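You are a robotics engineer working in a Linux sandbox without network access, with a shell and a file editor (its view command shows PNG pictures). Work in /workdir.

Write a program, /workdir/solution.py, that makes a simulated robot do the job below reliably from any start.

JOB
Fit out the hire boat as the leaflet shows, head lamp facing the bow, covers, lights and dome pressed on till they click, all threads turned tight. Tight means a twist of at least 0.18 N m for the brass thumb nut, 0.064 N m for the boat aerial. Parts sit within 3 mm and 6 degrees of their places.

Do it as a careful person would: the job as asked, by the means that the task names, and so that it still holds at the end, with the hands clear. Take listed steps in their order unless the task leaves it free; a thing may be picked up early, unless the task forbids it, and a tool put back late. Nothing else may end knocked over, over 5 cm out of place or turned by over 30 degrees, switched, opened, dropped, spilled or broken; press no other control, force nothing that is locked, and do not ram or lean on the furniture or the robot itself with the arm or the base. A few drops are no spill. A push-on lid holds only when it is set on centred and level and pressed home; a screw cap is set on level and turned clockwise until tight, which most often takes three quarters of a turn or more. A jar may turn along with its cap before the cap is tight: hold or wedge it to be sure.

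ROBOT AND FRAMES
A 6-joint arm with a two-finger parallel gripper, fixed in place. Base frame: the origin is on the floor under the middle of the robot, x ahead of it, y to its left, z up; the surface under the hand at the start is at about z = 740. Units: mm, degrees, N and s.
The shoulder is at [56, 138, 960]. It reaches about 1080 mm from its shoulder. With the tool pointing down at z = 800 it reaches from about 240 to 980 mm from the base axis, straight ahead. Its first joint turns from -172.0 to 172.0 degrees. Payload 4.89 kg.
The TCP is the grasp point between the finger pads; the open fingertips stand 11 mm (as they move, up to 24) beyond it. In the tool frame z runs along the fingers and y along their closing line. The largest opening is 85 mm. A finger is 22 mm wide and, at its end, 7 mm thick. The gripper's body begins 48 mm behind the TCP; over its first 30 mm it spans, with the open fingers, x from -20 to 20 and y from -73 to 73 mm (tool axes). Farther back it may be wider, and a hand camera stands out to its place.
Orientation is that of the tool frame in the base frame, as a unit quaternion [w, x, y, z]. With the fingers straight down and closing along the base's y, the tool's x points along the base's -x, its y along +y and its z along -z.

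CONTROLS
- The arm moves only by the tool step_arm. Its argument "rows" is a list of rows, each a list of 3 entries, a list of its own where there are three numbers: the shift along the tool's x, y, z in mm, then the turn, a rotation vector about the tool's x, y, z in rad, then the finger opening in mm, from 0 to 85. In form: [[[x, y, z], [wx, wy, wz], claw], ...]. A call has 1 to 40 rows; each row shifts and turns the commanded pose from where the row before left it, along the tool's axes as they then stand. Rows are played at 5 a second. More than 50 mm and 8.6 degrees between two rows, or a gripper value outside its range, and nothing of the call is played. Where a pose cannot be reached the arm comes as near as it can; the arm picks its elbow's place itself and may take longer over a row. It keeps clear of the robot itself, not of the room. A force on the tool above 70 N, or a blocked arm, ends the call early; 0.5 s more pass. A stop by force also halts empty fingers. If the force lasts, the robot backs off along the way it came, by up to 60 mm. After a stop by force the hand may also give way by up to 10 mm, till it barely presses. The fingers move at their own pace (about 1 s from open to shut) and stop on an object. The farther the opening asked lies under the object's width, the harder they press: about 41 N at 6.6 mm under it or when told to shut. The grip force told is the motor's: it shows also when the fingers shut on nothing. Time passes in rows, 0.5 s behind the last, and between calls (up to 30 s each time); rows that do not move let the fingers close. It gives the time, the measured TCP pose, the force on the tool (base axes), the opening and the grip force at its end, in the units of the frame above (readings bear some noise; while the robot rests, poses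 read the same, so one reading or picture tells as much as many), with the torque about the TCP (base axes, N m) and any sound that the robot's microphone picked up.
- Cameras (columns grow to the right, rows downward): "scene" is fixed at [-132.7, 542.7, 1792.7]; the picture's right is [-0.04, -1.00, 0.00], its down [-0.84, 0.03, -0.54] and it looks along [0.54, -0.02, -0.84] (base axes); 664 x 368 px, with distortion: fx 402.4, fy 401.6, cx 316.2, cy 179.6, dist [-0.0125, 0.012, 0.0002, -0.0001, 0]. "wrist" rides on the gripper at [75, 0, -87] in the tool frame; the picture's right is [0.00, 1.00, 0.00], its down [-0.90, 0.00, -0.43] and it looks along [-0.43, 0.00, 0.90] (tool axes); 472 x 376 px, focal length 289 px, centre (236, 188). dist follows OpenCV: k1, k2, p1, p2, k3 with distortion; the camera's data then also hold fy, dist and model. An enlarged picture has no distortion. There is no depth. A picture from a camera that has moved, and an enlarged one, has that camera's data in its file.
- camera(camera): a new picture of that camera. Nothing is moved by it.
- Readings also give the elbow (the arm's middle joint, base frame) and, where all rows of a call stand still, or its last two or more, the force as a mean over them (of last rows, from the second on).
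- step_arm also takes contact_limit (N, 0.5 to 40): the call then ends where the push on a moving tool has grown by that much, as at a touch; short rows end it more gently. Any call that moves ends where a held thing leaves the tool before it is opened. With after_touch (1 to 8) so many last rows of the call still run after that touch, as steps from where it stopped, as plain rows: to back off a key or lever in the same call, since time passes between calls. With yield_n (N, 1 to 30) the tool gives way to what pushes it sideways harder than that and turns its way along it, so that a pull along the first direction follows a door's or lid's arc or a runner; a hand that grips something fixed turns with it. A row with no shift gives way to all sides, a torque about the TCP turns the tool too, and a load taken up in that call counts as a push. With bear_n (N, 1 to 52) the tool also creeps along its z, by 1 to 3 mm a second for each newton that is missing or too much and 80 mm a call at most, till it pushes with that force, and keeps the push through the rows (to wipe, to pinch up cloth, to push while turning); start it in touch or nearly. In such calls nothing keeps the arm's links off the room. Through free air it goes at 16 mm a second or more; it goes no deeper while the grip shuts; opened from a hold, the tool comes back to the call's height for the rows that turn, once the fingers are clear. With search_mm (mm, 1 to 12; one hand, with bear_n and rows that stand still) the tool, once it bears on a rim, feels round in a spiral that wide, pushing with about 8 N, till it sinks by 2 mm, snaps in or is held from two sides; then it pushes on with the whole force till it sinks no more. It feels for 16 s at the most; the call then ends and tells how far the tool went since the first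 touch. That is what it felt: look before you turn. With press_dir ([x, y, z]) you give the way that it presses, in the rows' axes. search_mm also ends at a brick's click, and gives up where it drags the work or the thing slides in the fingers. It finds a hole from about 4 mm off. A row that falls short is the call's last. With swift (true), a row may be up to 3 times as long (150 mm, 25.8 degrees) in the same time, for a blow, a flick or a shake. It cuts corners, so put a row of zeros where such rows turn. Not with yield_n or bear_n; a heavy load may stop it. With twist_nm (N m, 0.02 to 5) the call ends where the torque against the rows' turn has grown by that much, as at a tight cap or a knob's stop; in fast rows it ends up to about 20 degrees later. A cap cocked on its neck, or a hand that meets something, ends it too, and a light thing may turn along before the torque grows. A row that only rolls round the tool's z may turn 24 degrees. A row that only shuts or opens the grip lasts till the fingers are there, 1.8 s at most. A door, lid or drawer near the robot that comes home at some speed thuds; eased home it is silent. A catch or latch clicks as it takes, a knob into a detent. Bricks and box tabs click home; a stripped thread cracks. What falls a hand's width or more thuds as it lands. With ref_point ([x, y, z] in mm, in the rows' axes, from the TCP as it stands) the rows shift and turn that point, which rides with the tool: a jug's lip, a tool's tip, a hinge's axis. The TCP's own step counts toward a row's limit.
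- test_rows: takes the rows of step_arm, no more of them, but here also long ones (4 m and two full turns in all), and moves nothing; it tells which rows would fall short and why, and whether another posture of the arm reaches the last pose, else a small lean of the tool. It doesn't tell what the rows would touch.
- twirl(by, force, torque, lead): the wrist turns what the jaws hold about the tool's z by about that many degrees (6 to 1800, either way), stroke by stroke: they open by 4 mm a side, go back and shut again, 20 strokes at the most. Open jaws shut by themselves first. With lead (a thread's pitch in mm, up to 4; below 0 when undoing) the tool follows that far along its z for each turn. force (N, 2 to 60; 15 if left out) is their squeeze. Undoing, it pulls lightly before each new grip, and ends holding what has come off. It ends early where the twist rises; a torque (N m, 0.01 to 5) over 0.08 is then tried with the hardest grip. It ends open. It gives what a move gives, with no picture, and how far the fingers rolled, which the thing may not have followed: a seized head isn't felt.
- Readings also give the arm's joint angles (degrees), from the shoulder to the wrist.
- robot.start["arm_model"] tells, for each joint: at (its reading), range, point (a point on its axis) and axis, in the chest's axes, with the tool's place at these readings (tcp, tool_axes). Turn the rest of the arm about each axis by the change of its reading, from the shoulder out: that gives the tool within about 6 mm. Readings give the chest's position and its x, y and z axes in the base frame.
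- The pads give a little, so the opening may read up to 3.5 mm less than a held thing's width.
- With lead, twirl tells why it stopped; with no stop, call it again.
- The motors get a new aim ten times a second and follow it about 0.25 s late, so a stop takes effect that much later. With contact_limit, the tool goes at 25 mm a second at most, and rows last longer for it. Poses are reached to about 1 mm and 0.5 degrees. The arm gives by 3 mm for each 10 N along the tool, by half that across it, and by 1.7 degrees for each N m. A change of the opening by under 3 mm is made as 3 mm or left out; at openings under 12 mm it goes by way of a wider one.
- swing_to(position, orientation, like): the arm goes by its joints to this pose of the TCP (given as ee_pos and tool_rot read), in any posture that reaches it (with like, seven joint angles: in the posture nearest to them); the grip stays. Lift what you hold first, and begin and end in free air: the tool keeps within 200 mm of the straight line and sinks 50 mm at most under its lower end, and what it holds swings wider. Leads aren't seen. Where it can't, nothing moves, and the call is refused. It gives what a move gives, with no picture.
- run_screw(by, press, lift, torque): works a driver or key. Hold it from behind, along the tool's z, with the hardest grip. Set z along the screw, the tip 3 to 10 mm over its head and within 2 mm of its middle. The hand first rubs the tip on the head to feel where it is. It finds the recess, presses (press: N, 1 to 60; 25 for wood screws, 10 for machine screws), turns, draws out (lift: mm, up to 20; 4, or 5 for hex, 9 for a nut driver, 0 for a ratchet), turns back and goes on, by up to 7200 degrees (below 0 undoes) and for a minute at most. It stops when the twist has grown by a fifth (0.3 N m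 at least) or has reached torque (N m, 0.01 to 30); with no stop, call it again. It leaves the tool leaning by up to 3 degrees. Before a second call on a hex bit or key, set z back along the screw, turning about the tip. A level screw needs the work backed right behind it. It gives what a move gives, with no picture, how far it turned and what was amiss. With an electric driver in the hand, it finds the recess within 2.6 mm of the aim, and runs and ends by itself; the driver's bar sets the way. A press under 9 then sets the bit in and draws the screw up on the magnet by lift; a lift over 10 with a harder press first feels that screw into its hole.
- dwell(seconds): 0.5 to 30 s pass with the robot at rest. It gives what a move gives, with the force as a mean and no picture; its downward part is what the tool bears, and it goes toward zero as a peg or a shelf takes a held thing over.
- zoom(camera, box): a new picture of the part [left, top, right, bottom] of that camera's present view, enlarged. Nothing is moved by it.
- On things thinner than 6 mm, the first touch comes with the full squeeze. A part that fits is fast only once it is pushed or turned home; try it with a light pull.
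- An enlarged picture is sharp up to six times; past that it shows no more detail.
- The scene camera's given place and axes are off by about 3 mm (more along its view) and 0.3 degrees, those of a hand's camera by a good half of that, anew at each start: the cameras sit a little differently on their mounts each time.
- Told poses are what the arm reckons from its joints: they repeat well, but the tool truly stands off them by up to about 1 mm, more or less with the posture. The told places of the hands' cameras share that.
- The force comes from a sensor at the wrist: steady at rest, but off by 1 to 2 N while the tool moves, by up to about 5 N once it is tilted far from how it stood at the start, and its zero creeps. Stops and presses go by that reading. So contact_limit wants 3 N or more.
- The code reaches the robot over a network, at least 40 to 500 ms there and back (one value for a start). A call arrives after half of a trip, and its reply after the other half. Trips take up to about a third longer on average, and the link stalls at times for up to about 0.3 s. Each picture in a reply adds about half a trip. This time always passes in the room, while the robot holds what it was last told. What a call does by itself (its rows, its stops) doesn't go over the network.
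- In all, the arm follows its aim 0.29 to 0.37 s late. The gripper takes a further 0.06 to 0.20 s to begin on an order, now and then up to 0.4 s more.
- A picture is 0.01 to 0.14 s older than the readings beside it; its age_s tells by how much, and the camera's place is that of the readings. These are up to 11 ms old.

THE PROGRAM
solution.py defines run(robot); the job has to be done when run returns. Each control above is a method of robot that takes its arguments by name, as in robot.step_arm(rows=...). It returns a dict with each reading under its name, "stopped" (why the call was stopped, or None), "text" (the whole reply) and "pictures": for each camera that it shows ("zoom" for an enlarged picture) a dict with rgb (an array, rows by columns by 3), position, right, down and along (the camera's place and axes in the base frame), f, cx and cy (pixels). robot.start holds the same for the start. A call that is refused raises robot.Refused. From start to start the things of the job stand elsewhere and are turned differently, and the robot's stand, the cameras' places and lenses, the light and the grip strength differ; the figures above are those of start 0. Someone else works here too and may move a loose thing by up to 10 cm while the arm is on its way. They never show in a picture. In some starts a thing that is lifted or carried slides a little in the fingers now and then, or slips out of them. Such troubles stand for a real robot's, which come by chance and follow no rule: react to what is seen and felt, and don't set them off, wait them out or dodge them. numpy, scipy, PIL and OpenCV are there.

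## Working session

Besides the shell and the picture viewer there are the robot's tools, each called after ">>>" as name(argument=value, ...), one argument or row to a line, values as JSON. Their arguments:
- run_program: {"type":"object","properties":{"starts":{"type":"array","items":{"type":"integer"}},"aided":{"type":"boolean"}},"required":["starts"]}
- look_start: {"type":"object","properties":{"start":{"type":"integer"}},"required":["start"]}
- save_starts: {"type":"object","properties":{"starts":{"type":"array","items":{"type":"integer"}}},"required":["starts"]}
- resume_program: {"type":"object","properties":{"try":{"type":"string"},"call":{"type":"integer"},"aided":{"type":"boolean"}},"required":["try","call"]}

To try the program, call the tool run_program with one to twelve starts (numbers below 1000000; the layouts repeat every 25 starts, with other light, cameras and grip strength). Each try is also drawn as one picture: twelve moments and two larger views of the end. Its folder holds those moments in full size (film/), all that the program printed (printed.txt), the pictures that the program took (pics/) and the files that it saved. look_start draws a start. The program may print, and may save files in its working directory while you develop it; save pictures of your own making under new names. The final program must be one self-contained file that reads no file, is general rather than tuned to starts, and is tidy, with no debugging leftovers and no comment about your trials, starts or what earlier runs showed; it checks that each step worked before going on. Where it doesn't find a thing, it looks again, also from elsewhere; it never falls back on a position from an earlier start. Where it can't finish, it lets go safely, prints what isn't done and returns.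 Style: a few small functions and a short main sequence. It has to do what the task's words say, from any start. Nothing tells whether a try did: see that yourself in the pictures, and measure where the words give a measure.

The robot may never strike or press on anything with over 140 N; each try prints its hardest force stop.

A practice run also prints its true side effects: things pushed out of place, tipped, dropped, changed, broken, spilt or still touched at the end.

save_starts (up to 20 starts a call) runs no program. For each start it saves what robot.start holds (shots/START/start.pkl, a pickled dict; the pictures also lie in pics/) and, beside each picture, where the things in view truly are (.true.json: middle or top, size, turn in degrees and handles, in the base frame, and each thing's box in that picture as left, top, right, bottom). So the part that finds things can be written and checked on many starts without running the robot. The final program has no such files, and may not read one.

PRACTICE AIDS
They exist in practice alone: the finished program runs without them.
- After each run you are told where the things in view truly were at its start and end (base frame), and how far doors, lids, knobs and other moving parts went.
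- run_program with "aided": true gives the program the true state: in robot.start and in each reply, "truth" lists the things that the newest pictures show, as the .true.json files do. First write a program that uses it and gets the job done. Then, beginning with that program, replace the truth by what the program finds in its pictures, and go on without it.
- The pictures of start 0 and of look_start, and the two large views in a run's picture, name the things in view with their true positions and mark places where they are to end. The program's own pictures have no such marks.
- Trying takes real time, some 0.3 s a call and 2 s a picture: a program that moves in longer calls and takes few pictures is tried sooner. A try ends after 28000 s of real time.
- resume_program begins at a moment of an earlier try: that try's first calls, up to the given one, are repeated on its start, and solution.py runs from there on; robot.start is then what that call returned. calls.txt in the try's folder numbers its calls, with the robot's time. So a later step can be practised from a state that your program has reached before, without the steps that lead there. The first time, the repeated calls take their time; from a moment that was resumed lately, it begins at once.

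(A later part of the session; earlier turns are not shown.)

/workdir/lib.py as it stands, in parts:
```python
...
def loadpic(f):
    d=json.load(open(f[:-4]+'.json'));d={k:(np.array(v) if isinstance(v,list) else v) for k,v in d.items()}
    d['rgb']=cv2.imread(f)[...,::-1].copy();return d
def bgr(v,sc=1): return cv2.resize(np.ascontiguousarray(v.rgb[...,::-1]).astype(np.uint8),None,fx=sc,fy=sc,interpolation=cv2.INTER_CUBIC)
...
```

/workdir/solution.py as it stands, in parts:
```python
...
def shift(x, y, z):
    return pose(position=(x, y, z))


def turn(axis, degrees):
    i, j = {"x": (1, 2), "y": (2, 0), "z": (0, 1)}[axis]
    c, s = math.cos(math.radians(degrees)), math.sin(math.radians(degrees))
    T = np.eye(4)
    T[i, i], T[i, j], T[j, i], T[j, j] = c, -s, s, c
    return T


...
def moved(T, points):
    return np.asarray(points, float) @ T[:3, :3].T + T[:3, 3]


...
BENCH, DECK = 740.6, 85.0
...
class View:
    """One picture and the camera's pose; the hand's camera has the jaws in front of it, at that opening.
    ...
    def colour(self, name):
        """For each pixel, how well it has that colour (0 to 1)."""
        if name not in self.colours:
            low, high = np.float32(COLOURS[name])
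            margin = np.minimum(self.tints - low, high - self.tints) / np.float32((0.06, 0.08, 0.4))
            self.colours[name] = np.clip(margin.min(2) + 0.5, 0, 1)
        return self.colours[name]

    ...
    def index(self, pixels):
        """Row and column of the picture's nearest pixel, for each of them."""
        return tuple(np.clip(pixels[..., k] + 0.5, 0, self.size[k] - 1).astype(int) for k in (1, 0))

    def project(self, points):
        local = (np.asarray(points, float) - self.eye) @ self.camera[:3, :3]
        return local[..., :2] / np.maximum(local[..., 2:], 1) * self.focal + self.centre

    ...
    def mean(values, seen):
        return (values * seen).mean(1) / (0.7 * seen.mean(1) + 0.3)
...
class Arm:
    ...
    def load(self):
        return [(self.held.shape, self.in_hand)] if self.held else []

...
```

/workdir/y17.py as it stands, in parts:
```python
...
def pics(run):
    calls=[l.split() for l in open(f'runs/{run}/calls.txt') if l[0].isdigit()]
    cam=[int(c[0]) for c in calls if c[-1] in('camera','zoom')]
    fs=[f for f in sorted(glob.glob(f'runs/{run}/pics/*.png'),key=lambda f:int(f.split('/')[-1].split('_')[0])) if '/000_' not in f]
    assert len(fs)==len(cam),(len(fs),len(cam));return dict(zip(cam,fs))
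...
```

>>> run_program(
  starts=[228,232,234,236,237,241,242,243,244,245,248,249],
  aided=false,
)

```text
start 228: the program ran to its end; ended at 3231 s after 1449 calls; force stops 0; side effects: none; picture: runs/033_start228/film.png
truly, at the start (base frame, mm): hire boat hull middle [631.0, 431.0, 827.0], turned -46.0 degrees; boat power pack middle [845.0, 205.0, 763.0], turned 61.0 degrees; boat power pack middle [1119.0, 145.0, 763.0], turned -92.0 degrees; radio receiver middle [936.0, 240.0, 760.0], turned 152.0 degrees; speed controller middle [720.0, 99.0, 760.0], turned 52.0 degrees; drive motor middle [438.0, 416.0, 764.0], turned -106.0 degrees; drive motor middle [291.0, 707.0, 764.0], turned -99.0 degrees; bait hopper middle [413.0, 653.0, 767.0], turned -23.0 degrees; bait hopper middle [575.0, 844.0, 767.0], turned -3.0 degrees; boat cowl middle [399.0, 357.0, 761.0], turned -46.0 degrees; boat handle middle [611.0, 200.0, 761.0], turned 161.0 degrees; motor cover middle [500.0, 703.0, 760.0], turned 82.0 degrees; motor cover middle [310.0, 602.0, 760.0], turned 12.0 degrees; brass thumb nut middle [830.0, 36.0, 748.0], turned -108.0 degrees; brass thumb nut middle [888.0, 276.0, 748.0], turned -62.0 degrees; red side light middle [519.0, 336.0, 751.0], turned -12.0 degrees
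truly, at the end (base frame, mm): hire boat hull middle [631.0, 428.0, 827.0], turned -45.0 degrees; bait hopper middle [658.0, 499.0, 827.0], turned 135.0 degrees; bait hopper middle [562.0, 400.0, 827.0], turned -44.0 degrees; boat cowl middle [614.0, 446.0, 846.0], turned -45.0 degrees; boat handle middle [611.0, 448.0, 879.0], turned -44.0 degrees; motor cover middle [456.0, 505.0, 845.0], turned 86.0 degrees; motor cover middle [552.0, 602.0, 845.0], turned 82.0 degrees; brass thumb nut middle [549.0, 509.0, 908.0], turned -160.0 degrees; brass thumb nut middle [670.0, 390.0, 908.0], turned 123.0 degrees; red side light middle [745.0, 416.0, 840.0], turned 4.0 degrees; green side light middle [644.0, 314.0, 840.0], turned -179.0 degrees; head lamp middle [757.0, 303.0, 840.0], turned -45.0 degrees; boat aerial middle [483.0, 574.0, 903.0], turned -128.0 degrees; positioning dome middle [521.0, 537.0, 869.0], turned 26.0 degrees
speed controller: the fingers did not close on it
radio receiver: it slipped out of the fingers
radio receiver: it slipped out of the fingers
motor cover: it slipped out of the fingers
motor cover: something isn't where it was seen
thumb nut: it slipped out of the fingers
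head lamp: it lies otherwise than planned for
red light: it slipped out of the fingers

start 232: the program ran to its end; ended at 1977 s after 874 calls; force stops 0; side effects: none; picture: runs/033_start232/film.png
truly, at the start (base frame, mm): hire boat hull middle [540.0, 488.0, 827.0], turned 134.0 degrees; boat power pack middle [888.0, 138.0, 763.0], turned -141.0 degrees; boat power pack middle [652.0, 74.0, 763.0], turned -156.0 degrees; radio receiver middle [701.0, 223.0, 760.0], turned -176.0 degrees; speed controller middle [837.0, 349.0, 760.0], turned -37.0 degrees; drive motor middle [535.0, 865.0, 764.0], turned 116.0 degrees; drive motor middle [221.0, 875.0, 764.0], turned -161.0 degrees; bait hopper middle [320.0, 686.0, 767.0], turned 53.0 degrees; bait hopper middle [278.0, 778.0, 767.0], turned 50.0 degrees; boat cowl middle [291.0, 426.0, 761.0], turned -53.0 degrees; boat handle middle [548.0, 235.0, 761.0], turned -40.0 degrees; motor cover middle [146.0, 796.0, 760.0], turned -175.0 degrees; motor cover middle [128.0, 606.0, 760.0], turned -111.0 degrees; brass thumb nut middle [782.0, 300.0, 748.0], turned 42.0 degrees; brass thumb nut middle [439.0, 264.0, 748.0], turned -141.0 degrees; red side light middle [779.0, -43.0, 751.0], turned -42.0 degrees
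truly, at the end (base frame, mm): hire boat hull middle [540.0, 486.0, 827.0], turned 133.0 degrees; bait hopper middle [509.0, 418.0, 827.0], turned 132.0 degrees; bait hopper middle [610.0, 510.0, 827.0], turned -47.0 degrees; boat cowl middle [557.0, 467.0, 846.0], turned 132.0 degrees; boat handle middle [560.0, 465.0, 879.0], turned 133.0 degrees; motor cover middle [610.0, 309.0, 845.0], turned -103.0 degrees; motor cover middle [710.0, 401.0, 845.0], turned 112.0 degrees; brass thumb nut middle [502.0, 526.0, 908.0], turned 145.0 degrees; brass thumb nut middle [618.0, 401.0, 908.0], turned 154.0 degrees; red side light middle [426.0, 503.0, 840.0], turned 179.0 degrees; green side light middle [532.0, 601.0, 840.0], turned 29.0 degrees; head lamp middle [419.0, 617.0, 840.0], turned 132.0 degrees; boat aerial middle [681.0, 333.0, 903.0], turned -9.0 degrees; positioning dome middle [645.0, 371.0, 869.0], turned 78.0 degrees; leaflet middle [896.0, 519.0, 873.0], turned -42.0 degrees
handle: the fingers met something
red light: something isn't where it was seen

start 234: the program ran to its end; ended at 2280 s after 1007 calls; force stops 0; side effects: none; picture: runs/033_start234/film.png
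truly, at the start (base frame, mm): hire boat hull middle [586.0, 451.0, 827.0], turned -46.0 degrees; boat power pack middle [789.0, 255.0, 763.0], turned 56.0 degrees; boat power pack middle [1028.0, 275.0, 763.0], turned -59.0 degrees; radio receiver middle [691.0, 76.0, 760.0], turned -92.0 degrees; speed controller middle [850.0, 340.0, 760.0], turned 176.0 degrees; drive motor middle [623.0, 708.0, 764.0], turned 90.0 degrees; drive motor middle [374.0, 813.0, 764.0], turned 145.0 degrees; bait hopper middle [415.0, 717.0, 767.0], turned 69.0 degrees; bait hopper middle [273.0, 845.0, 767.0], turned -92.0 degrees; boat cowl middle [380.0, 424.0, 761.0], turned 137.0 degrees; boat handle middle [594.0, 207.0, 761.0], turned -43.0 degrees; motor cover middle [143.0, 696.0, 760.0], turned -16.0 degrees; motor cover middle [277.0, 625.0, 760.0], turned 35.0 degrees; brass thumb nut middle [805.0, 104.0, 748.0], turned 124.0 degrees; brass thumb nut middle [946.0, 48.0, 748.0], turned -146.0 degrees; red side light middle [688.0, 185.0, 751.0], turned -119.0 degrees
truly, at the end (base frame, mm): hire boat hull middle [584.0, 453.0, 827.0], turned -46.0 degrees; bait hopper middle [613.0, 523.0, 827.0], turned -46.0 degrees; bait hopper middle [515.0, 426.0, 827.0], turned -45.0 degrees; boat cowl middle [568.0, 470.0, 846.0], turned -46.0 degrees; boat handle middle [565.0, 473.0, 879.0], turned 134.0 degrees; motor cover middle [412.0, 533.0, 845.0], turned -136.0 degrees; motor cover middle [509.0, 627.0, 845.0], turned 109.0 degrees; brass thumb nut middle [623.0, 413.0, 908.0], turned 17.0 degrees; brass thumb nut middle [504.0, 535.0, 908.0], turned -29.0 degrees; red side light middle [699.0, 438.0, 840.0], turned 30.0 degrees; green side light middle [596.0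, 338.0, 840.0], turned 105.0 degrees; head lamp middle [709.0, 325.0, 840.0], turned -45.0 degrees; boat aerial middle [439.0, 601.0, 903.0], turned -67.0 degrees; positioning dome middle [478.0, 564.0, 869.0], turned 122.0 degrees
thumb nut: it slipped out of the fingers
thumb nut: it slipped out of the fingers
head lamp: it lies otherwise than planned for

start 236: the program ran to its end; ended at 1770 s after 858 calls; force stops 0; side effects: none; picture: runs/033_start236/film.png
truly, at the start (base frame, mm): hire boat hull middle [563.0, 430.0, 827.0], turned -45.0 degrees; boat power pack middle [1093.0, 263.0, 763.0], turned -27.0 degrees; boat power pack middle [813.0, 100.0, 763.0], turned -163.0 degrees; radio receiver middle [710.0, 167.0, 760.0], turned 41.0 degrees; speed controller middle [658.0, 21.0, 760.0], turned -74.0 degrees; drive motor middle [339.0, 855.0, 764.0], turned -124.0 degrees; drive motor middle [225.0, 809.0, 764.0], turned -172.0 degrees; bait hopper middle [408.0, 737.0, 767.0], turned 142.0 degrees; bait hopper middle [314.0, 669.0, 767.0], turned -50.0 degrees; boat cowl middle [379.0, 388.0, 761.0], turned -44.0 degrees; boat handle middle [609.0, 170.0, 761.0], turned -41.0 degrees; motor cover middle [156.0, 687.0, 760.0], turned -124.0 degrees; motor cover middle [109.0, 630.0, 760.0], turned -60.0 degrees; brass thumb nut middle [884.0, 186.0, 748.0], turned -68.0 degrees; brass thumb nut middle [795.0, -93.0, 748.0], turned -91.0 degrees; red side light middle [734.0, 31.0, 751.0], turned -44.0 degrees
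truly, at the end (base frame, mm): hire boat hull middle [564.0, 427.0, 827.0], turned -45.0 degrees; bait hopper middle [494.0, 399.0, 827.0], turned -45.0 degrees; bait hopper middle [592.0, 497.0, 827.0], turned 135.0 degrees; boat cowl middle [546.0, 445.0, 846.0], turned -44.0 degrees; boat handle middle [543.0, 449.0, 879.0], turned -45.0 degrees; motor cover middle [486.0, 601.0, 845.0], turned -64.0 degrees; motor cover middle [390.0, 504.0, 845.0], turned 179.0 degrees; brass thumb nut middle [483.0, 508.0, 908.0], turned 6.0 degrees; brass thumb nut middle [603.0, 389.0, 908.0], turned -175.0 degrees; red side light middle [679.0, 415.0, 840.0], turned 0.0 degrees; green side light middle [578.0, 313.0, 840.0], turned 80.0 degrees; head lamp middle [691.0, 302.0, 840.0], turned -44.0 degrees; boat aerial middle [416.0, 574.0, 903.0], turned -48.0 degrees; positioning dome middle [453.0, 536.0, 869.0], turned -35.0 degrees

start 237: the program ran to its end; ended at 2406 s after 985 calls; force stops 0; side effects: none; picture: runs/033_start237/film.png
truly, at the start (base frame, mm): hire boat hull middle [562.0, 350.0, 827.0], turned -45.0 degrees; boat power pack middle [991.0, 34.0, 763.0], turned 138.0 degrees; boat power pack middle [587.0, 96.0, 763.0], turned -31.0 degrees; radio receiver middle [922.0, 112.0, 760.0], turned -20.0 degrees; speed controller middle [767.0, -55.0, 760.0], turned 169.0 degrees; drive motor middle [237.0, 428.0, 764.0], turned -34.0 degrees; drive motor middle [209.0, 625.0, 764.0], turned -88.0 degrees; bait hopper middle [396.0, 613.0, 767.0], turned -107.0 degrees; bait hopper middle [491.0, 792.0, 767.0], turned 105.0 degrees; boat cowl middle [365.0, 281.0, 761.0], turned -54.0 degrees; boat handle middle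 [759.0, 381.0, 761.0], turned -42.0 degrees; motor cover middle [294.0, 513.0, 760.0], turned -2.0 degrees; motor cover middle [90.0, 603.0, 760.0], turned -102.0 degrees; brass thumb nut middle [749.0, 48.0, 748.0], turned -74.0 degrees; brass thumb nut middle [665.0, -18.0, 748.0], turned 7.0 degrees; red side light middle [836.0, -90.0, 751.0], turned -62.0 degrees
truly, at the end (base frame, mm): hire boat hull middle [561.0, 349.0, 827.0], turned -44.0 degrees; bait hopper middle [492.0, 321.0, 827.0], turned -44.0 degrees; bait hopper middle [588.0, 419.0, 827.0], turned -44.0 degrees; boat cowl middle [544.0, 367.0, 846.0], turned -44.0 degrees; boat handle middle [541.0, 370.0, 879.0], turned 136.0 degrees; motor cover middle [386.0, 425.0, 845.0], turned -105.0 degrees; motor cover middle [481.0, 522.0, 845.0], turned -43.0 degrees; brass thumb nut middle [600.0, 311.0, 908.0], turned -169.0 degrees; brass thumb nut middle [479.0, 430.0, 908.0], turned -39.0 degrees; red side light middle [676.0, 338.0, 840.0], turned -40.0 degrees; green side light middle [575.0, 235.0, 839.0], turned 110.0 degrees; head lamp middle [689.0, 225.0, 840.0], turned -44.0 degrees; boat aerial middle [412.0, 495.0, 903.0], turned -130.0 degrees; positioning dome middle [450.0, 457.0, 869.0], turned 120.0 degrees
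drive motor: it slipped out of the fingers
red light: it lies otherwise than planned for

start 241: the program ran to its end; ended at 2032 s after 905 calls; force stops 0; side effects: none; picture: runs/033_start241/film.png
truly, at the start (base frame, mm): hire boat hull middle [668.0, 315.0, 827.0], turned -45.0 degrees; boat power pack middle [859.0, 81.0, 763.0], turned -30.0 degrees; boat power pack middle [951.0, 19.0, 763.0], turned 1.0 degrees; radio receiver middle [846.0, -85.0, 760.0], turned -55.0 degrees; speed controller middle [1025.0, 208.0, 760.0], turned 3.0 degrees; drive motor middle [293.0, 576.0, 764.0], turned -69.0 degrees; drive motor middle [301.0, 497.0, 764.0], turned -110.0 degrees; bait hopper middle [581.0, 652.0, 767.0], turned -33.0 degrees; bait hopper middle [368.0, 674.0, 767.0], turned -26.0 degrees; boat cowl middle [434.0, 280.0, 761.0], turned -49.0 degrees; boat handle middle [604.0, 57.0, 761.0], turned 142.0 degrees; motor cover middle [476.0, 611.0, 760.0], turned 21.0 degrees; motor cover middle [205.0, 509.0, 760.0], turned -73.0 degrees; brass thumb nut middle [794.0, 4.0, 748.0], turned 17.0 degrees; brass thumb nut middle [683.0, 99.0, 748.0], turned 69.0 degrees; red side light middle [1077.0, 142.0, 751.0], turned 11.0 degrees
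truly, at the end (base frame, mm): hire boat hull middle [668.0, 314.0, 827.0], turned -44.0 degrees; bait hopper middle [695.0, 383.0, 827.0], turned -44.0 degrees; bait hopper middle [599.0, 285.0, 827.0], turned -44.0 degrees; boat cowl middle [651.0, 331.0, 846.0], turned -45.0 degrees; boat handle middle [647.0, 334.0, 879.0], turned -44.0 degrees; motor cover middle [589.0, 487.0, 845.0], turned 67.0 degrees; motor cover middle [493.0, 389.0, 845.0], turned -88.0 degrees; brass thumb nut middle [708.0, 275.0, 908.0], turned -101.0 degrees; brass thumb nut middle [586.0, 394.0, 908.0], turned 131.0 degrees; red side light middle [783.0, 302.0, 840.0], turned -25.0 degrees; green side light middle [682.0, 199.0, 840.0], turned -165.0 degrees; head lamp middle [795.0, 189.0, 840.0], turned -44.0 degrees; boat aerial middle [520.0, 459.0, 903.0], turned -84.0 degrees; positioning dome middle [559.0, 422.0, 869.0], turned 160.0 degrees
power pack: the fingers did not close on it
head lamp: it lies otherwise than planned for
green light: it lies otherwise than planned for
red light: something isn't where it was seen

start 242: the program ran to its end; ended at 1850 s after 892 calls; force stops 0; side effects: none; picture: runs/033_start242/film.png
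truly, at the start (base frame, mm): hire boat hull middle [442.0, 440.0, 827.0], turned -43.0 degrees; boat power pack middle [763.0, 290.0, 763.0], turned -64.0 degrees; boat power pack middle [844.0, 64.0, 763.0], turned 14.0 degrees; radio receiver middle [558.0, 58.0, 760.0], turned 140.0 degrees; speed controller middle [886.0, 136.0, 760.0], turned -71.0 degrees; drive motor middle [615.0, 567.0, 764.0], turned 88.0 degrees; bait hopper middle [460.0, 778.0, 767.0], turned 50.0 degrees; bait hopper middle [171.0, 853.0, 767.0], turned -49.0 degrees; boat cowl middle [221.0, 402.0, 761.0], turned 142.0 degrees; boat handle middle [455.0, 189.0, 761.0], turned -54.0 degrees; motor cover middle [41.0, 692.0, 760.0], turned -164.0 degrees; brass thumb nut middle [707.0, 179.0, 748.0], turned -145.0 degrees; brass thumb nut middle [567.0, 189.0, 748.0], turned -132.0 degrees; red side light middle [488.0, 598.0, 751.0], turned 131.0 degrees; green side light middle [762.0, 12.0, 751.0], turned -31.0 degrees; head lamp middle [692.0, 86.0, 755.0], turned 176.0 degrees
truly, at the end (base frame, mm): hire boat hull middle [442.0, 441.0, 827.0], turned -43.0 degrees; bait hopper middle [467.0, 511.0, 827.0], turned 136.0 degrees; bait hopper middle [373.0, 411.0, 827.0], turned 137.0 degrees; boat cowl middle [424.0, 458.0, 846.0], turned -43.0 degrees; boat handle middle [419.0, 461.0, 879.0], turned -43.0 degrees; motor cover middle [358.0, 612.0, 845.0], turned -147.0 degrees; motor cover middle [265.0, 513.0, 845.0], turned 78.0 degrees; brass thumb nut middle [358.0, 519.0, 908.0], turned 173.0 degrees; brass thumb nut middle [482.0, 403.0, 908.0], turned 127.0 degrees; red side light middle [556.0, 432.0, 839.0], turned -78.0 degrees; green side light middle [458.0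, 326.0, 840.0], turned 153.0 degrees; head lamp middle [571.0, 319.0, 840.0], turned -43.0 degrees; boat aerial middle [290.0, 583.0, 903.0], turned 163.0 degrees; positioning dome middle [329.0, 547.0, 869.0], turned 72.0 degrees
speed controller: the fingers did not close on it
green light: something isn't where it was seen

start 243: the program ran to its end; ended at 2220 s after 965 calls; force stops 0; side effects: none; picture: runs/033_start243/film.png
truly, at the start (base frame, mm): hire boat hull middle [532.0, 376.0, 827.0], turned -46.0 degrees; boat power pack middle [923.0, 165.0, 763.0], turned -38.0 degrees; boat power pack middle [779.0, 32.0, 763.0], turned -140.0 degrees; radio receiver middle [778.0, 246.0, 760.0], turned 35.0 degrees; speed controller middle [895.0, 242.0, 760.0], turned -51.0 degrees; drive motor middle [153.0, 741.0, 764.0], turned -47.0 degrees; drive motor middle [448.0, 756.0, 764.0], turned -122.0 degrees; bait hopper middle [322.0, 576.0, 767.0], turned 23.0 degrees; bait hopper middle [287.0, 812.0, 767.0], turned -61.0 degrees; boat cowl middle [309.0, 348.0, 761.0], turned -44.0 degrees; boat handle middle [474.0, 135.0, 761.0], turned 144.0 degrees; motor cover middle [102.0, 631.0, 760.0], turned 16.0 degrees; motor cover middle [124.0, 510.0, 760.0], turned 138.0 degrees; brass thumb nut middle [765.0, 139.0, 748.0], turned 91.0 degrees; brass thumb nut middle [625.0, 52.0, 748.0], turned -3.0 degrees; red side light middle [768.0, 396.0, 751.0], turned -2.0 degrees
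truly, at the end (base frame, mm): hire boat hull middle [535.0, 375.0, 827.0], turned -46.0 degrees; bait hopper middle [464.0, 350.0, 827.0], turned 134.0 degrees; bait hopper middle [564.0, 444.0, 827.0], turned 133.0 degrees; boat cowl middle [519.0, 394.0, 846.0], turned -46.0 degrees; boat handle middle [515.0, 396.0, 879.0], turned -47.0 degrees; motor cover middle [363.0, 457.0, 845.0], turned 77.0 degrees; motor cover middle [461.0, 551.0, 845.0], turned 62.0 degrees; brass thumb nut middle [455.0, 458.0, 908.0], turned 148.0 degrees; brass thumb nut middle [573.0, 335.0, 908.0], turned -103.0 degrees; red side light middle [649.0, 360.0, 840.0], turned -103.0 degrees; green side light middle [545.0, 260.0, 840.0], turned 179.0 degrees; head lamp middle [658.0, 247.0, 840.0], turned -47.0 degrees; boat aerial middle [391.0, 526.0, 903.0], turned -24.0 degrees; positioning dome middle [428.0, 487.0, 869.0], turned -166.0 degrees
drive motor: the fingers did not close on it
motor cover: it slipped out of the fingers
motor cover: something isn't where it was seen

start 244: the program ran to its end; ended at 2182 s after 1094 calls; force stops 0; side effects: none; picture: runs/033_start244/film.png
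truly, at the start (base frame, mm): hire boat hull middle [655.0, -24.0, 827.0], turned 89.0 degrees; boat power pack middle [681.0, -405.0, 763.0], turned 65.0 degrees; boat power pack middle [579.0, -308.0, 763.0], turned 144.0 degrees; radio receiver middle [424.0, -461.0, 760.0], turned 119.0 degrees; speed controller middle [632.0, -617.0, 760.0], turned 81.0 degrees; drive motor middle [488.0, 517.0, 764.0], turned 179.0 degrees; drive motor middle [538.0, 410.0, 764.0], turned 126.0 degrees; bait hopper middle [663.0, 268.0, 767.0], turned -26.0 degrees; bait hopper middle [701.0, 446.0, 767.0], turned 99.0 degrees; boat cowl middle [456.0, 58.0, 761.0], turned -80.0 degrees; boat handle middle [441.0, -276.0, 761.0], turned -88.0 degrees; motor cover middle [446.0, 367.0, 760.0], turned 156.0 degrees; motor cover middle [395.0, 475.0, 760.0], turned 139.0 degrees; brass thumb nut middle [765.0, -597.0, 748.0], turned 86.0 degrees; brass thumb nut middle [448.0, -141.0, 748.0], turned -157.0 degrees; red side light middle [387.0, -135.0, 751.0], turned -120.0 degrees
truly, at the end (base frame, mm): hire boat hull middle [655.0, -25.0, 827.0], turned 89.0 degrees; bait hopper middle [722.0, -57.0, 827.0], turned -91.0 degrees; bait hopper middle [585.0, -55.0, 827.0], turned -91.0 degrees; boat cowl middle [654.0, -49.0, 846.0], turned 89.0 degrees; boat handle middle [654.0, -55.0, 879.0], turned 89.0 degrees; motor cover middle [719.0, -205.0, 845.0], turned 5.0 degrees; motor cover middle [583.0, -202.0, 845.0], turned -177.0 degrees; brass thumb nut middle [652.0, -140.0, 908.0], turned -69.0 degrees; red side light middle [585.0, 66.0, 840.0], turned 60.0 degrees; green side light middle [728.0, 63.0, 839.0], turned -31.0 degrees; boat aerial middle [650.0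, -233.0, 903.0], turned -24.0 degrees; positioning dome middle [651.0, -179.0, 869.0], turned 2.0 degrees; leaflet middle [909.0, -379.0, 873.0], turned -87.0 degrees
power pack: the fingers did not close on it
radio receiver: it slipped out of the fingers
radio receiver: it slipped out of the fingers
drive motor: it slipped out of the fingers
drive motor: something isn't where it was seen
hopper: it slipped out of the fingers
red light: something isn't where it was seen

start 245: the program ran to its end; ended at 1826 s after 921 calls; force stops 0; side effects: none; picture: runs/033_start245/film.png
truly, at the start (base frame, mm): hire boat hull middle [649.0, 314.0, 827.0], turned -42.0 degrees; boat power pack middle [844.0, 65.0, 763.0], turned -134.0 degrees; boat power pack middle [1044.0, 16.0, 763.0], turned -58.0 degrees; radio receiver middle [936.0, 64.0, 760.0], turned 136.0 degrees; speed controller middle [781.0, -77.0, 760.0], turned 4.0 degrees; drive motor middle [341.0, 499.0, 764.0], turned -42.0 degrees; drive motor middle [259.0, 409.0, 764.0], turned -168.0 degrees; bait hopper middle [501.0, 560.0, 767.0], turned 45.0 degrees; bait hopper middle [573.0, 756.0, 767.0], turned -179.0 degrees; boat cowl middle [452.0, 260.0, 761.0], turned -40.0 degrees; boat handle middle [670.0, 88.0, 761.0], turned -46.0 degrees; motor cover middle [435.0, 633.0, 760.0], turned -158.0 degrees; motor cover middle [232.0, 486.0, 760.0], turned -18.0 degrees; brass thumb nut middle [885.0, -43.0, 748.0], turned -33.0 degrees; brass thumb nut middle [684.0, -4.0, 748.0], turned -32.0 degrees; red side light middle [1039.0, -78.0, 751.0], turned 33.0 degrees
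truly, at the end (base frame, mm): hire boat hull middle [645.0, 312.0, 827.0], turned -42.0 degrees; bait hopper middle [669.0, 385.0, 827.0], turned -41.0 degrees; bait hopper middle [577.0, 281.0, 827.0], turned 139.0 degrees; boat cowl middle [627.0, 328.0, 846.0], turned -42.0 degrees; boat handle middle [623.0, 331.0, 879.0], turned -42.0 degrees; motor cover middle [467.0, 379.0, 845.0], turned -168.0 degrees; motor cover middle [557.0, 481.0, 845.0], turned 30.0 degrees; brass thumb nut middle [559.0, 388.0, 908.0], turned -16.0 degrees; brass thumb nut middle [687.0, 276.0, 908.0], turned -135.0 degrees; red side light middle [760.0, 306.0, 839.0], turned 15.0 degrees; green side light middle [665.0, 199.0, 840.0], turned -146.0 degrees; head lamp middle [779.0, 194.0, 840.0], turned -42.0 degrees; boat aerial middle [490.0, 450.0, 903.0], turned -58.0 degrees; positioning dome middle [530.0, 415.0, 869.0], turned -11.0 degrees
radio receiver: the fingers did not close on it
head lamp: it lies otherwise than planned for

start 248: the program ran to its end; ended at 2296 s after 1008 calls; force stops 0; side effects: none; picture: runs/033_start248/film.png
truly, at the start (base frame, mm): hire boat hull middle [741.0, 520.0, 827.0], turned 51.0 degrees; boat power pack middle [1118.0, 19.0, 763.0], turned 13.0 degrees; boat power pack middle [824.0, 155.0, 763.0], turned 29.0 degrees; radio receiver middle [977.0, 27.0, 760.0], turned -28.0 degrees; speed controller middle [808.0, -69.0, 760.0], turned 138.0 degrees; drive motor middle [385.0, 522.0, 764.0], turned -107.0 degrees; drive motor middle [171.0, 585.0, 764.0], turned -171.0 degrees; bait hopper middle [569.0, 708.0, 767.0], turned -20.0 degrees; bait hopper middle [286.0, 527.0, 767.0], turned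 34.0 degrees; boat cowl middle [515.0, 292.0, 761.0], turned 121.0 degrees; boat handle middle [824.0, 12.0, 761.0], turned -37.0 degrees; motor cover middle [249.0, 621.0, 760.0], turned -27.0 degrees; motor cover middle [331.0, 676.0, 760.0], turned -11.0 degrees; brass thumb nut middle [954.0, 211.0, 748.0], turned -76.0 degrees; brass thumb nut middle [1044.0, 71.0, 748.0], turned 167.0 degrees; red side light middle [848.0, 355.0, 751.0], turned -167.0 degrees
truly, at the end (base frame, mm): hire boat hull middle [596.0, 442.0, 827.0], turned 50.0 degrees; bait hopper middle [630.0, 375.0, 827.0], turned 50.0 degrees; bait hopper middle [523.0, 463.0, 827.0], turned 51.0 degrees; boat cowl middle [580.0, 424.0, 846.0], turned 50.0 degrees; boat handle middle [576.0, 418.0, 879.0], turned 50.0 degrees; motor cover middle [534.0, 262.0, 845.0], turned 81.0 degrees; motor cover middle [429.0, 349.0, 845.0], turned -169.0 degrees; brass thumb nut middle [631.0, 484.0, 908.0], turned 67.0 degrees; brass thumb nut middle [522.0, 354.0, 908.0], turned -55.0 degrees; red side light middle [598.0, 557.0, 840.0], turned 54.0 degrees; green side light middle [709.0, 465.0, 840.0], turned -142.0 degrees; head lamp middle [710.0, 579.0, 840.0], turned 50.0 degrees; boat aerial middle [462.0, 282.0, 903.0], turned -17.0 degrees; positioning dome middle [497.0, 324.0, 869.0], turned 76.0 degrees
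head lamp: it lies otherwise than planned for

start 249: the program ran to its end; ended at 2252 s after 944 calls; force stops 0; side effects: none; picture: runs/033_start249/film.png
truly, at the start (base frame, mm): hire boat hull middle [654.0, 398.0, 827.0], turned -48.0 degrees; boat power pack middle [1001.0, 137.0, 763.0], turned 123.0 degrees; boat power pack middle [987.0, 56.0, 763.0], turned 136.0 degrees; radio receiver middle [929.0, 258.0, 760.0], turned 42.0 degrees; speed controller middle [895.0, 74.0, 760.0], turned 27.0 degrees; drive motor middle [681.0, 645.0, 764.0], turned 46.0 degrees; drive motor middle [236.0, 567.0, 764.0], turned 165.0 degrees; bait hopper middle [456.0, 657.0, 767.0], turned 43.0 degrees; bait hopper middle [343.0, 722.0, 767.0], turned -44.0 degrees; boat cowl middle [484.0, 334.0, 761.0], turned -47.0 degrees; boat handle middle [642.0, 114.0, 761.0], turned -38.0 degrees; motor cover middle [203.0, 662.0, 760.0], turned 60.0 degrees; motor cover middle [359.0, 502.0, 760.0], turned 131.0 degrees; brass thumb nut middle [873.0, -81.0, 748.0], turned -75.0 degrees; brass thumb nut middle [877.0, 208.0, 748.0], turned 157.0 degrees; red side light middle [1042.0, 300.0, 751.0], turned 52.0 degrees
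truly, at the end (base frame, mm): hire boat hull middle [654.0, 397.0, 827.0], turned -48.0 degrees; bait hopper middle [583.0, 373.0, 827.0], turned 133.0 degrees; bait hopper middle [685.0, 465.0, 827.0], turned 132.0 degrees; boat cowl middle [638.0, 415.0, 846.0], turned -48.0 degrees; boat handle middle [635.0, 418.0, 879.0], turned -48.0 degrees; motor cover middle [484.0, 483.0, 845.0], turned -63.0 degrees; motor cover middle [585.0, 574.0, 845.0], turned -141.0 degrees; brass thumb nut middle [691.0, 356.0, 908.0], turned -178.0 degrees; brass thumb nut middle [577.0, 482.0, 908.0], turned -133.0 degrees; red side light middle [768.0, 378.0, 840.0], turned -17.0 degrees; green side light middle [661.0, 282.0, 840.0], turned 33.0 degrees; head lamp middle [773.0, 265.0, 840.0], turned -47.0 degrees; boat aerial middle [514.0, 551.0, 903.0], turned -179.0 degrees; positioning dome middle [551.0, 512.0, 869.0], turned 39.0 degrees
head lamp: it lies otherwise than planned for
```

```bash
cd /workdir; cmp solution.py final_033.py && cmp solution.py runs/033_start244/solution.py && echo "solution.py is the version that was run"; cat > z11.py <<'P'
from y17 import *
S=[228,232,234,236,237,241,242,243,244,245,248,249]
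H0={228:(631,428,-45),232:(540,486,133),234:(584,453,-46),236:(564,427,-45),237:(561,349,-44),241:(668,314,-44),242:(442,441,-43),243:(535,375,-46),244:(655,-25,89),245:(645,312,-42),248:(596,442,50),249:(654,397,-48)}
def top(v,H):
    g=np.stack(np.meshgrid(np.arange(-250,250,1.15),np.arange(125,-125,-1.15),[8]),-1)[:,:,0]
    u=v.project(moved(H,g)).astype(np.float32);return cv2.remap(bgr(v),u[...,0],u[...,1],cv2.INTER_CUBIC)
last,mid=[],[]
for s in S:
    run=f'033_start{s}';P=pics(run);H=shift(*H0[s][:2],BENCH+DECK)@turn('z',H0[s][2]);ov=[]
    calls=[l.split() for l in open(f'runs/{run}/calls.txt') if l[0].isdigit()]
    for n,f in P.items():
        if 'wrist' in f:
            d=json.load(open(f[:-4]+'.json'));p=np.array(d['position']);a=np.array(d['along']);r=H[:3,3]-p
            if 320<norm(r)<440 and r@a/norm(r)>.985 and a[2]<-.85: ov.append((n,f))
    def cowl(f):
        v=View(loadpic(f));pts=moved(H,[(x,0,24) for x in (0,8,16,-60,-68,-76)]);return v.colour('blue')[v.index(v.project(moved(H,[(x,y,24) for x in (-22,38,-98,-38) for y in(-10,0,10)])))].mean()
    blue=[(n,f) for n,f in ov if cowl(f)>.3]
    for L,(n,f) in((last,ov[-1]),(mid,blue[-3])):
        im=top(View(loadpic(f)),H);cv2.putText(im,f'{s} call {n}',(3,14),0,.5,(0,255,255),1);L.append(im)
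for L,name in((last,'a'),(mid,'b')): cv2.imwrite(f'tmp/{name}.png',np.vstack([np.hstack(L[k:k+4]) for k in(0,4,8)]))
P
python3 z11.py; python3 - <<'P'
import numpy as np
# end lists of run 033: hull, 2 hoppers, cowl, handle, 2 covers, nuts, red, green, lamp, aerial, dome
E={228:[(631,428),(658,499),(562,400),(614,446),(611,448),(456,505),(552,602),(549,509),(670,390),(745,416),(644,314),(757,303),(483,574),(521,537)],
232:[(540,486),(509,418),(610,510),(557,467),(560,465),(610,309),(710,401),(502,526),(618,401),(426,503),(532,601),(419,617),(681,333),(645,371)],
234:[(584,453),(613,523),(515,426),(568,470),(565,473),(412,533),(509,627),(623,413),(504,535),(699,438),(596,338),(709,325),(439,601),(478,564)],
236:[(564,427),(494,399),(592,497),(546,445),(543,449),(486,601),(390,504),(483,508),(603,389),(679,415),(578,313),(691,302),(416,574),(453,536)],
237:[(561,349),(492,321),(588,419),(544,367),(541,370),(386,425),(481,522),(600,311),(479,430),(676,338),(575,235),(689,225),(412,495),(450,457)],
241:[(668,314),(695,383),(599,285),(651,331),(647,334),(589,487),(493,389),(708,275),(586,394),(783,302),(682,199),(795,189),(520,459),(559,422)],
242:[(442,441),(467,511),(373,411),(424,458),(419,461),(358,612),(265,513),(358,519),(482,403),(556,432),(458,326),(571,319),(290,583),(329,547)],
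243:[(535,375),(464,350),(564,444),(519,394),(515,396),(363,457),(461,551),(455,458),(573,335),(649,360),(545,260),(658,247),(391,526),(428,487)],
244:[(655,-25),(722,-57),(585,-55),(654,-49),(654,-55),(719,-205),(583,-202),(652,-140),None,(585,66),(728,63),None,(650,-233),(651,-179)],
245:[(645,312),(669,385),(577,281),(627,328),(623,331),(467,379),(557,481),(559,388),(687,276),(760,306),(665,199),(779,194),(490,450),(530,415)],
248:[(596,442),(630,375),(523,463),(580,424),(576,418),(534,262),(429,349),(631,484),(522,354),(598,557),(709,465),(710,579),(462,282),(497,324)],
249:[(654,397),(583,373),(685,465),(638,415),(635,418),(484,483),(585,574),(691,356),(577,482),(768,378),(661,282),(773,265),(514,551),(551,512)]}
N=['hull','hop','hop','cowl','handle','cover','cover','nut','nut','red','green','lamp','aerial','dome']
seat={'hull':[0],'hop':[-30+69j,-30-69j],'cowl':[-25],'handle':[-30],'cover':[-178+68j,-178-68j],'nut':[55,-115],'red':[90+72j],'green':[90-72j],'lamp':[179],'aerial':[-207],'dome':[-156]}
for s,e in E.items():
    p=[(n,complex(*x)) for n,x in zip(N,e) if x];o=p[0][1];r=o-dict(p)['aerial'];r/=abs(r)
    q=np.array([min(seat[n],key=lambda c:abs((z-o)/r-c)) for n,z in p],complex);z=np.array([z for _,z in p])
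    r=((z-z.mean())*np.conj(q-q.mean())).sum();r/=abs(r);d=abs((z-z.mean())/r+q.mean()-q)
    print(s,'worst %.1f mm'%d.max(),p[d.argmax()][0])
P
grep -h -c slipped runs/033_*/printed.txt | paste -sd+ | bc; cat runs/033_*/printed.txt | sed 's/.*: //' | sort | uniq -c; cp runs/033_start244/film.png tmp/c.png
```

```text
solution.py is the version that was run
228 worst 1.9 mm handle
232 worst 1.2 mm handle
234 worst 2.1 mm dome
236 worst 1.5 mm aerial
237 worst 1.5 mm aerial
241 worst 2.1 mm dome
242 worst 1.4 mm lamp
243 worst 1.5 mm cowl
244 worst 2.2 mm dome
245 worst 1.5 mm dome
248 worst 2.1 mm dome
249 worst 1.6 mm lamp
      8 it lies otherwise than planned for
     13 it slipped out of the fingers
      7 something isn't where it was seen
      6 the fingers did not close on it
      1 the fingers met somethingbash: bc: command not found
```

View /workdir/tmp/a.png

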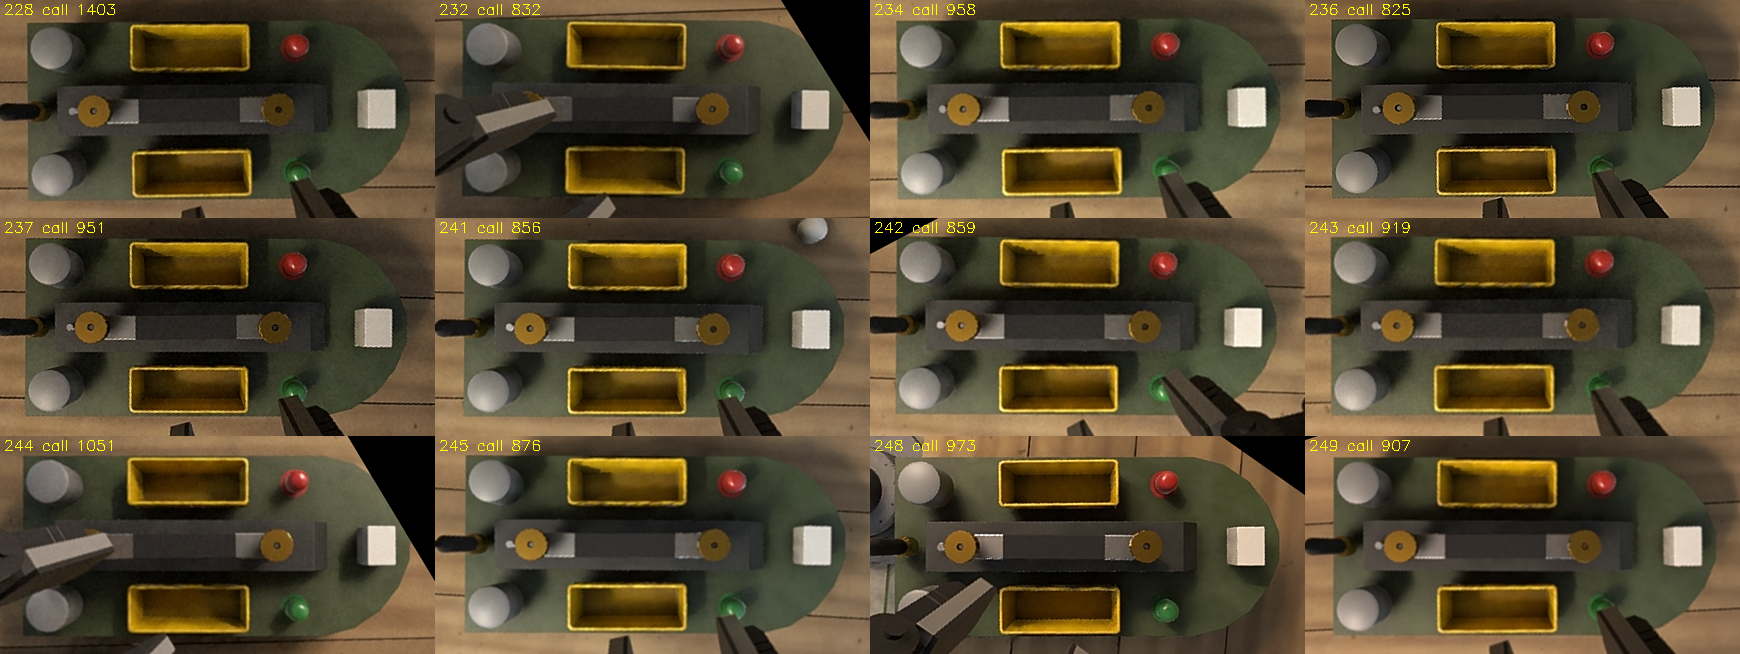

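View /workdir/tmp/b.png

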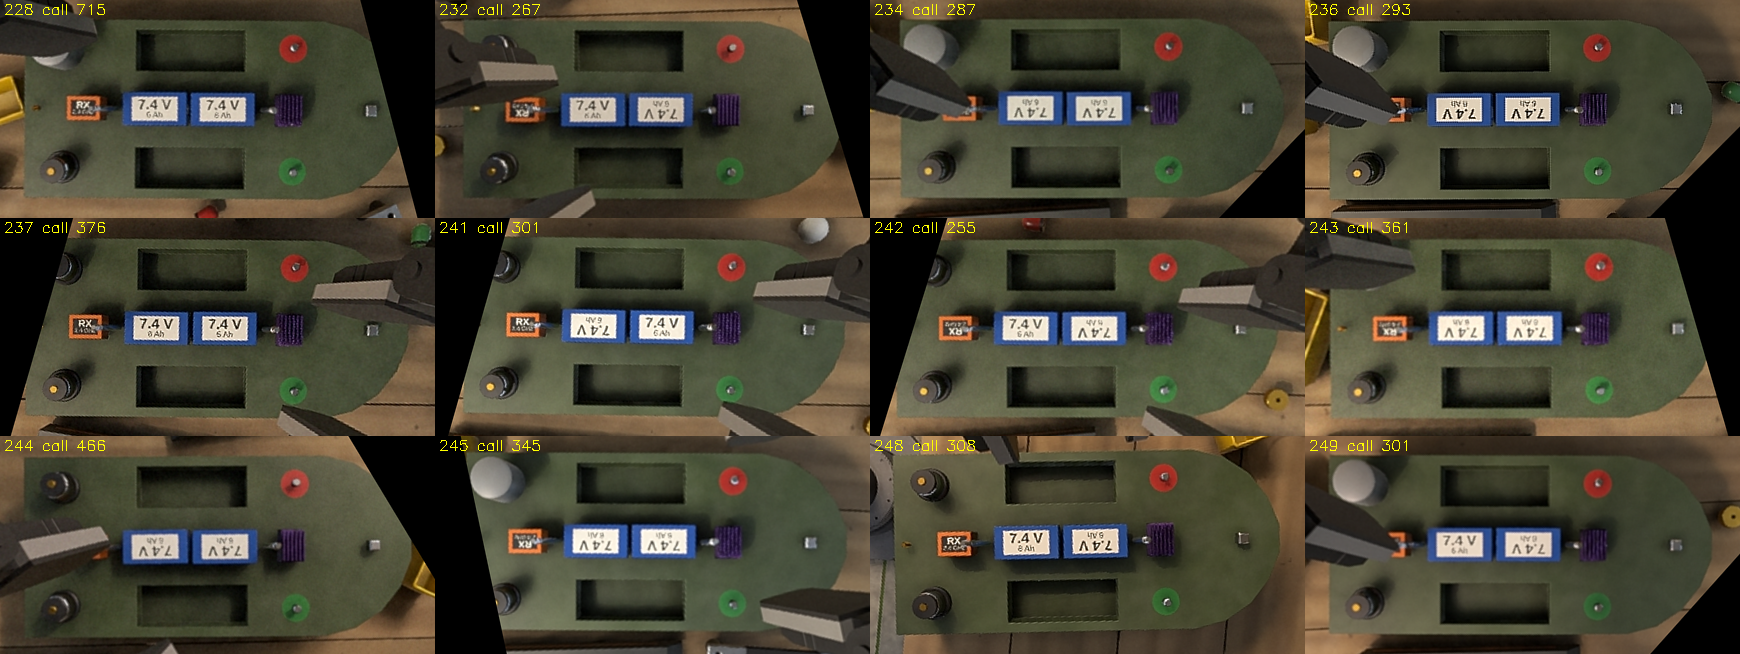

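View /workdir/runs/033_start244/film.png

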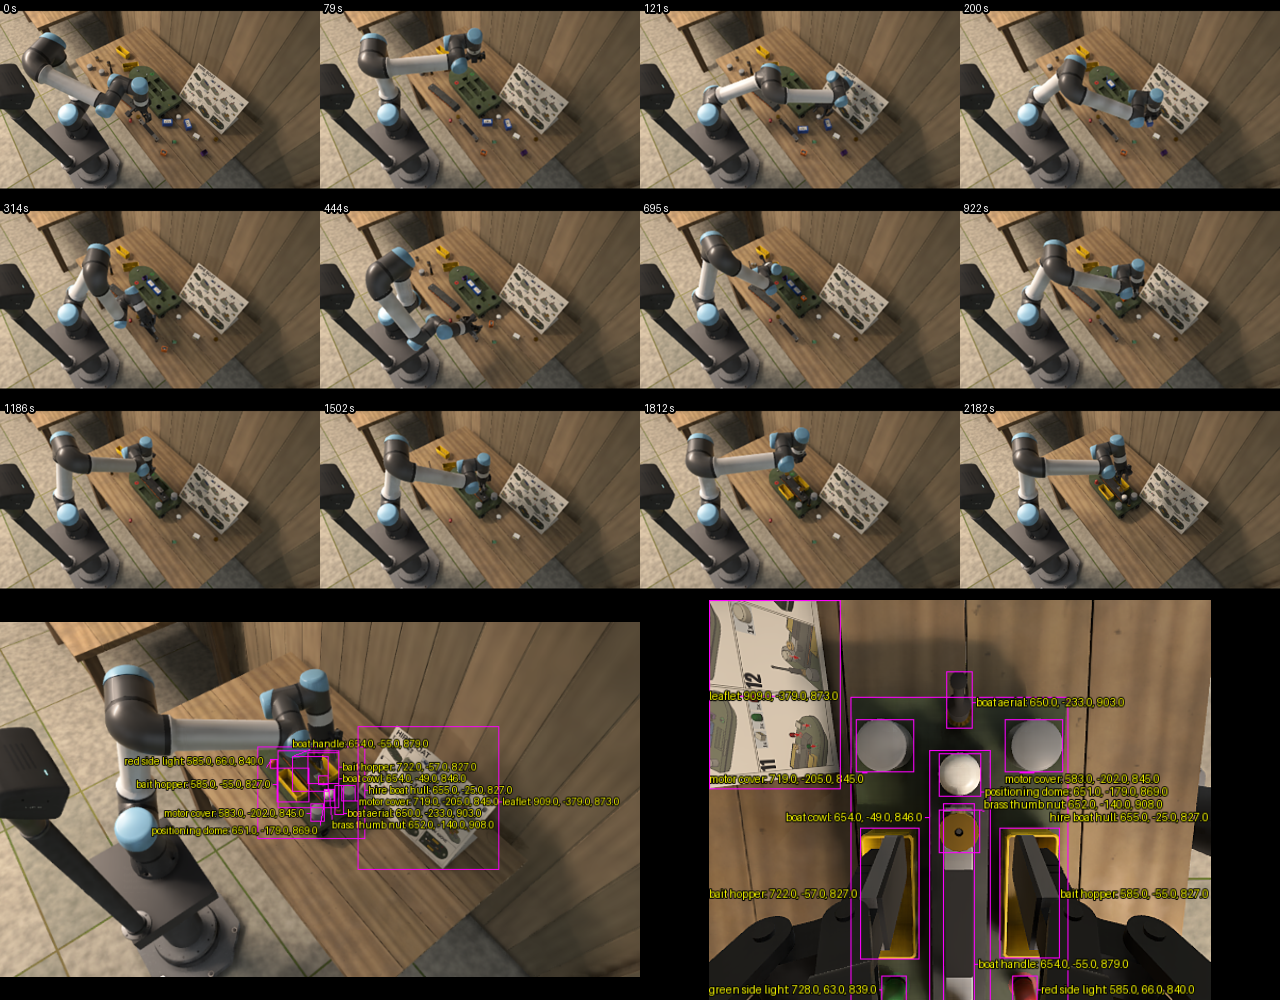

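```bash
cd /workdir && cmp solution.py final_033.py && echo identical && python3 -m py_compile solution.py && echo compiles && grep -nE "open\(|pickle|truth|imwrite|\.save\(" solution.py | head; ls runs/033_start244 ; ls runs/033_start244/pics | tail -40; grep -n -i lamp runs/033_start244/printed.txt | head -20
```

```text
identical
compiles
calls.txt
film
film.png
pics
printed.txt
solution.py
928_zoom.json
928_zoom.png
929_zoom.json
929_zoom.png
932_zoom.json
932_zoom.png
933_wrist.json
933_wrist.png
936_zoom.json
936_zoom.png
937_wrist.json
937_wrist.png
948_zoom.json
948_zoom.png
951_wrist.json
951_wrist.png
955_wrist.json
955_wrist.png
956_zoom.json
956_zoom.png
963_zoom.json
963_zoom.png
966_zoom.json
966_zoom.png
974_zoom.json
974_zoom.png
977_zoom.json
977_zoom.png
980_zoom.json
980_zoom.png
985_zoom.json
985_zoom.png
988_wrist.json
988_wrist.png
991_wrist.json
991_wrist.png
992_zoom.json
992_zoom.png
999_zoom.json
999_zoom.png
```

```bash
cd /workdir && cat runs/033_start244/printed.txt | tail -30; ls runs/033_start244/pics | grep png | sort -n | tail -16; tail -45 runs/033_start244/calls.txt | cut -c1-170
```

```text
power pack: the fingers did not close on it
radio receiver: it slipped out of the fingers
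radio receiver: it slipped out of the fingers
drive motor: it slipped out of the fingers
drive motor: something isn't where it was seen
hopper: it slipped out of the fingers
red light: something isn't where it was seen
1096_zoom.png
1097_wrist.png
1109_zoom.png
1112_wrist.png
1116_wrist.png
1117_zoom.png
1124_zoom.png
1128_zoom.png
1129_wrist.png
1132_zoom.png
1133_wrist.png
1136_zoom.png
1137_wrist.png
1140_zoom.png
1141_wrist.png
1155_zoom.png
1050 2121.4 s dwell
1051 2121.4 s camera
1052 2130.3 s step_arm
1053 2131.3 s dwell
1054 2131.4 s camera
1055 2131.5 s zoom
1056 2132.8 s step_arm
1057 2134.9 s step_arm
1058 2135.7 s step_arm
1059 2137.4 s step_arm
1060 2139.4 s step_arm
1061 2140.5 s dwell
1062 2140.5 s zoom
1063 2150.1 s step_arm
1064 2151.9 s step_arm
1065 2153.0 s dwell
1066 2153.1 s zoom
1067 2153.2 s camera
1068 2154.3 s step_arm
1069 2155.3 s dwell
1070 2155.4 s zoom
1071 2155.5 s camera
1072 2156.4 s step_arm
1073 2157.4 s dwell
1074 2157.5 s zoom
1075 2157.6 s camera
1076 2158.5 s step_arm
1077 2159.6 s dwell
1078 2159.6 s zoom
1079 2159.7 s camera
1080 2160.7 s step_arm
1081 2162.1 s step_arm
1082 2166.1 s step_arm
1083 2167.8 s step_arm
1084 2169.0 s step_arm
1085 2170.6 s step_arm
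1086 2172.3 s step_arm
1087 2173.9 s step_arm
1088 2175.6 s step_arm
1089 2176.8 s step_arm
1090 2178.1 s step_arm
1091 2179.2 s step_arm
1092 2180.2 s dwell
1093 2180.3 s zoom
1094 2181.6 s step_arm
```

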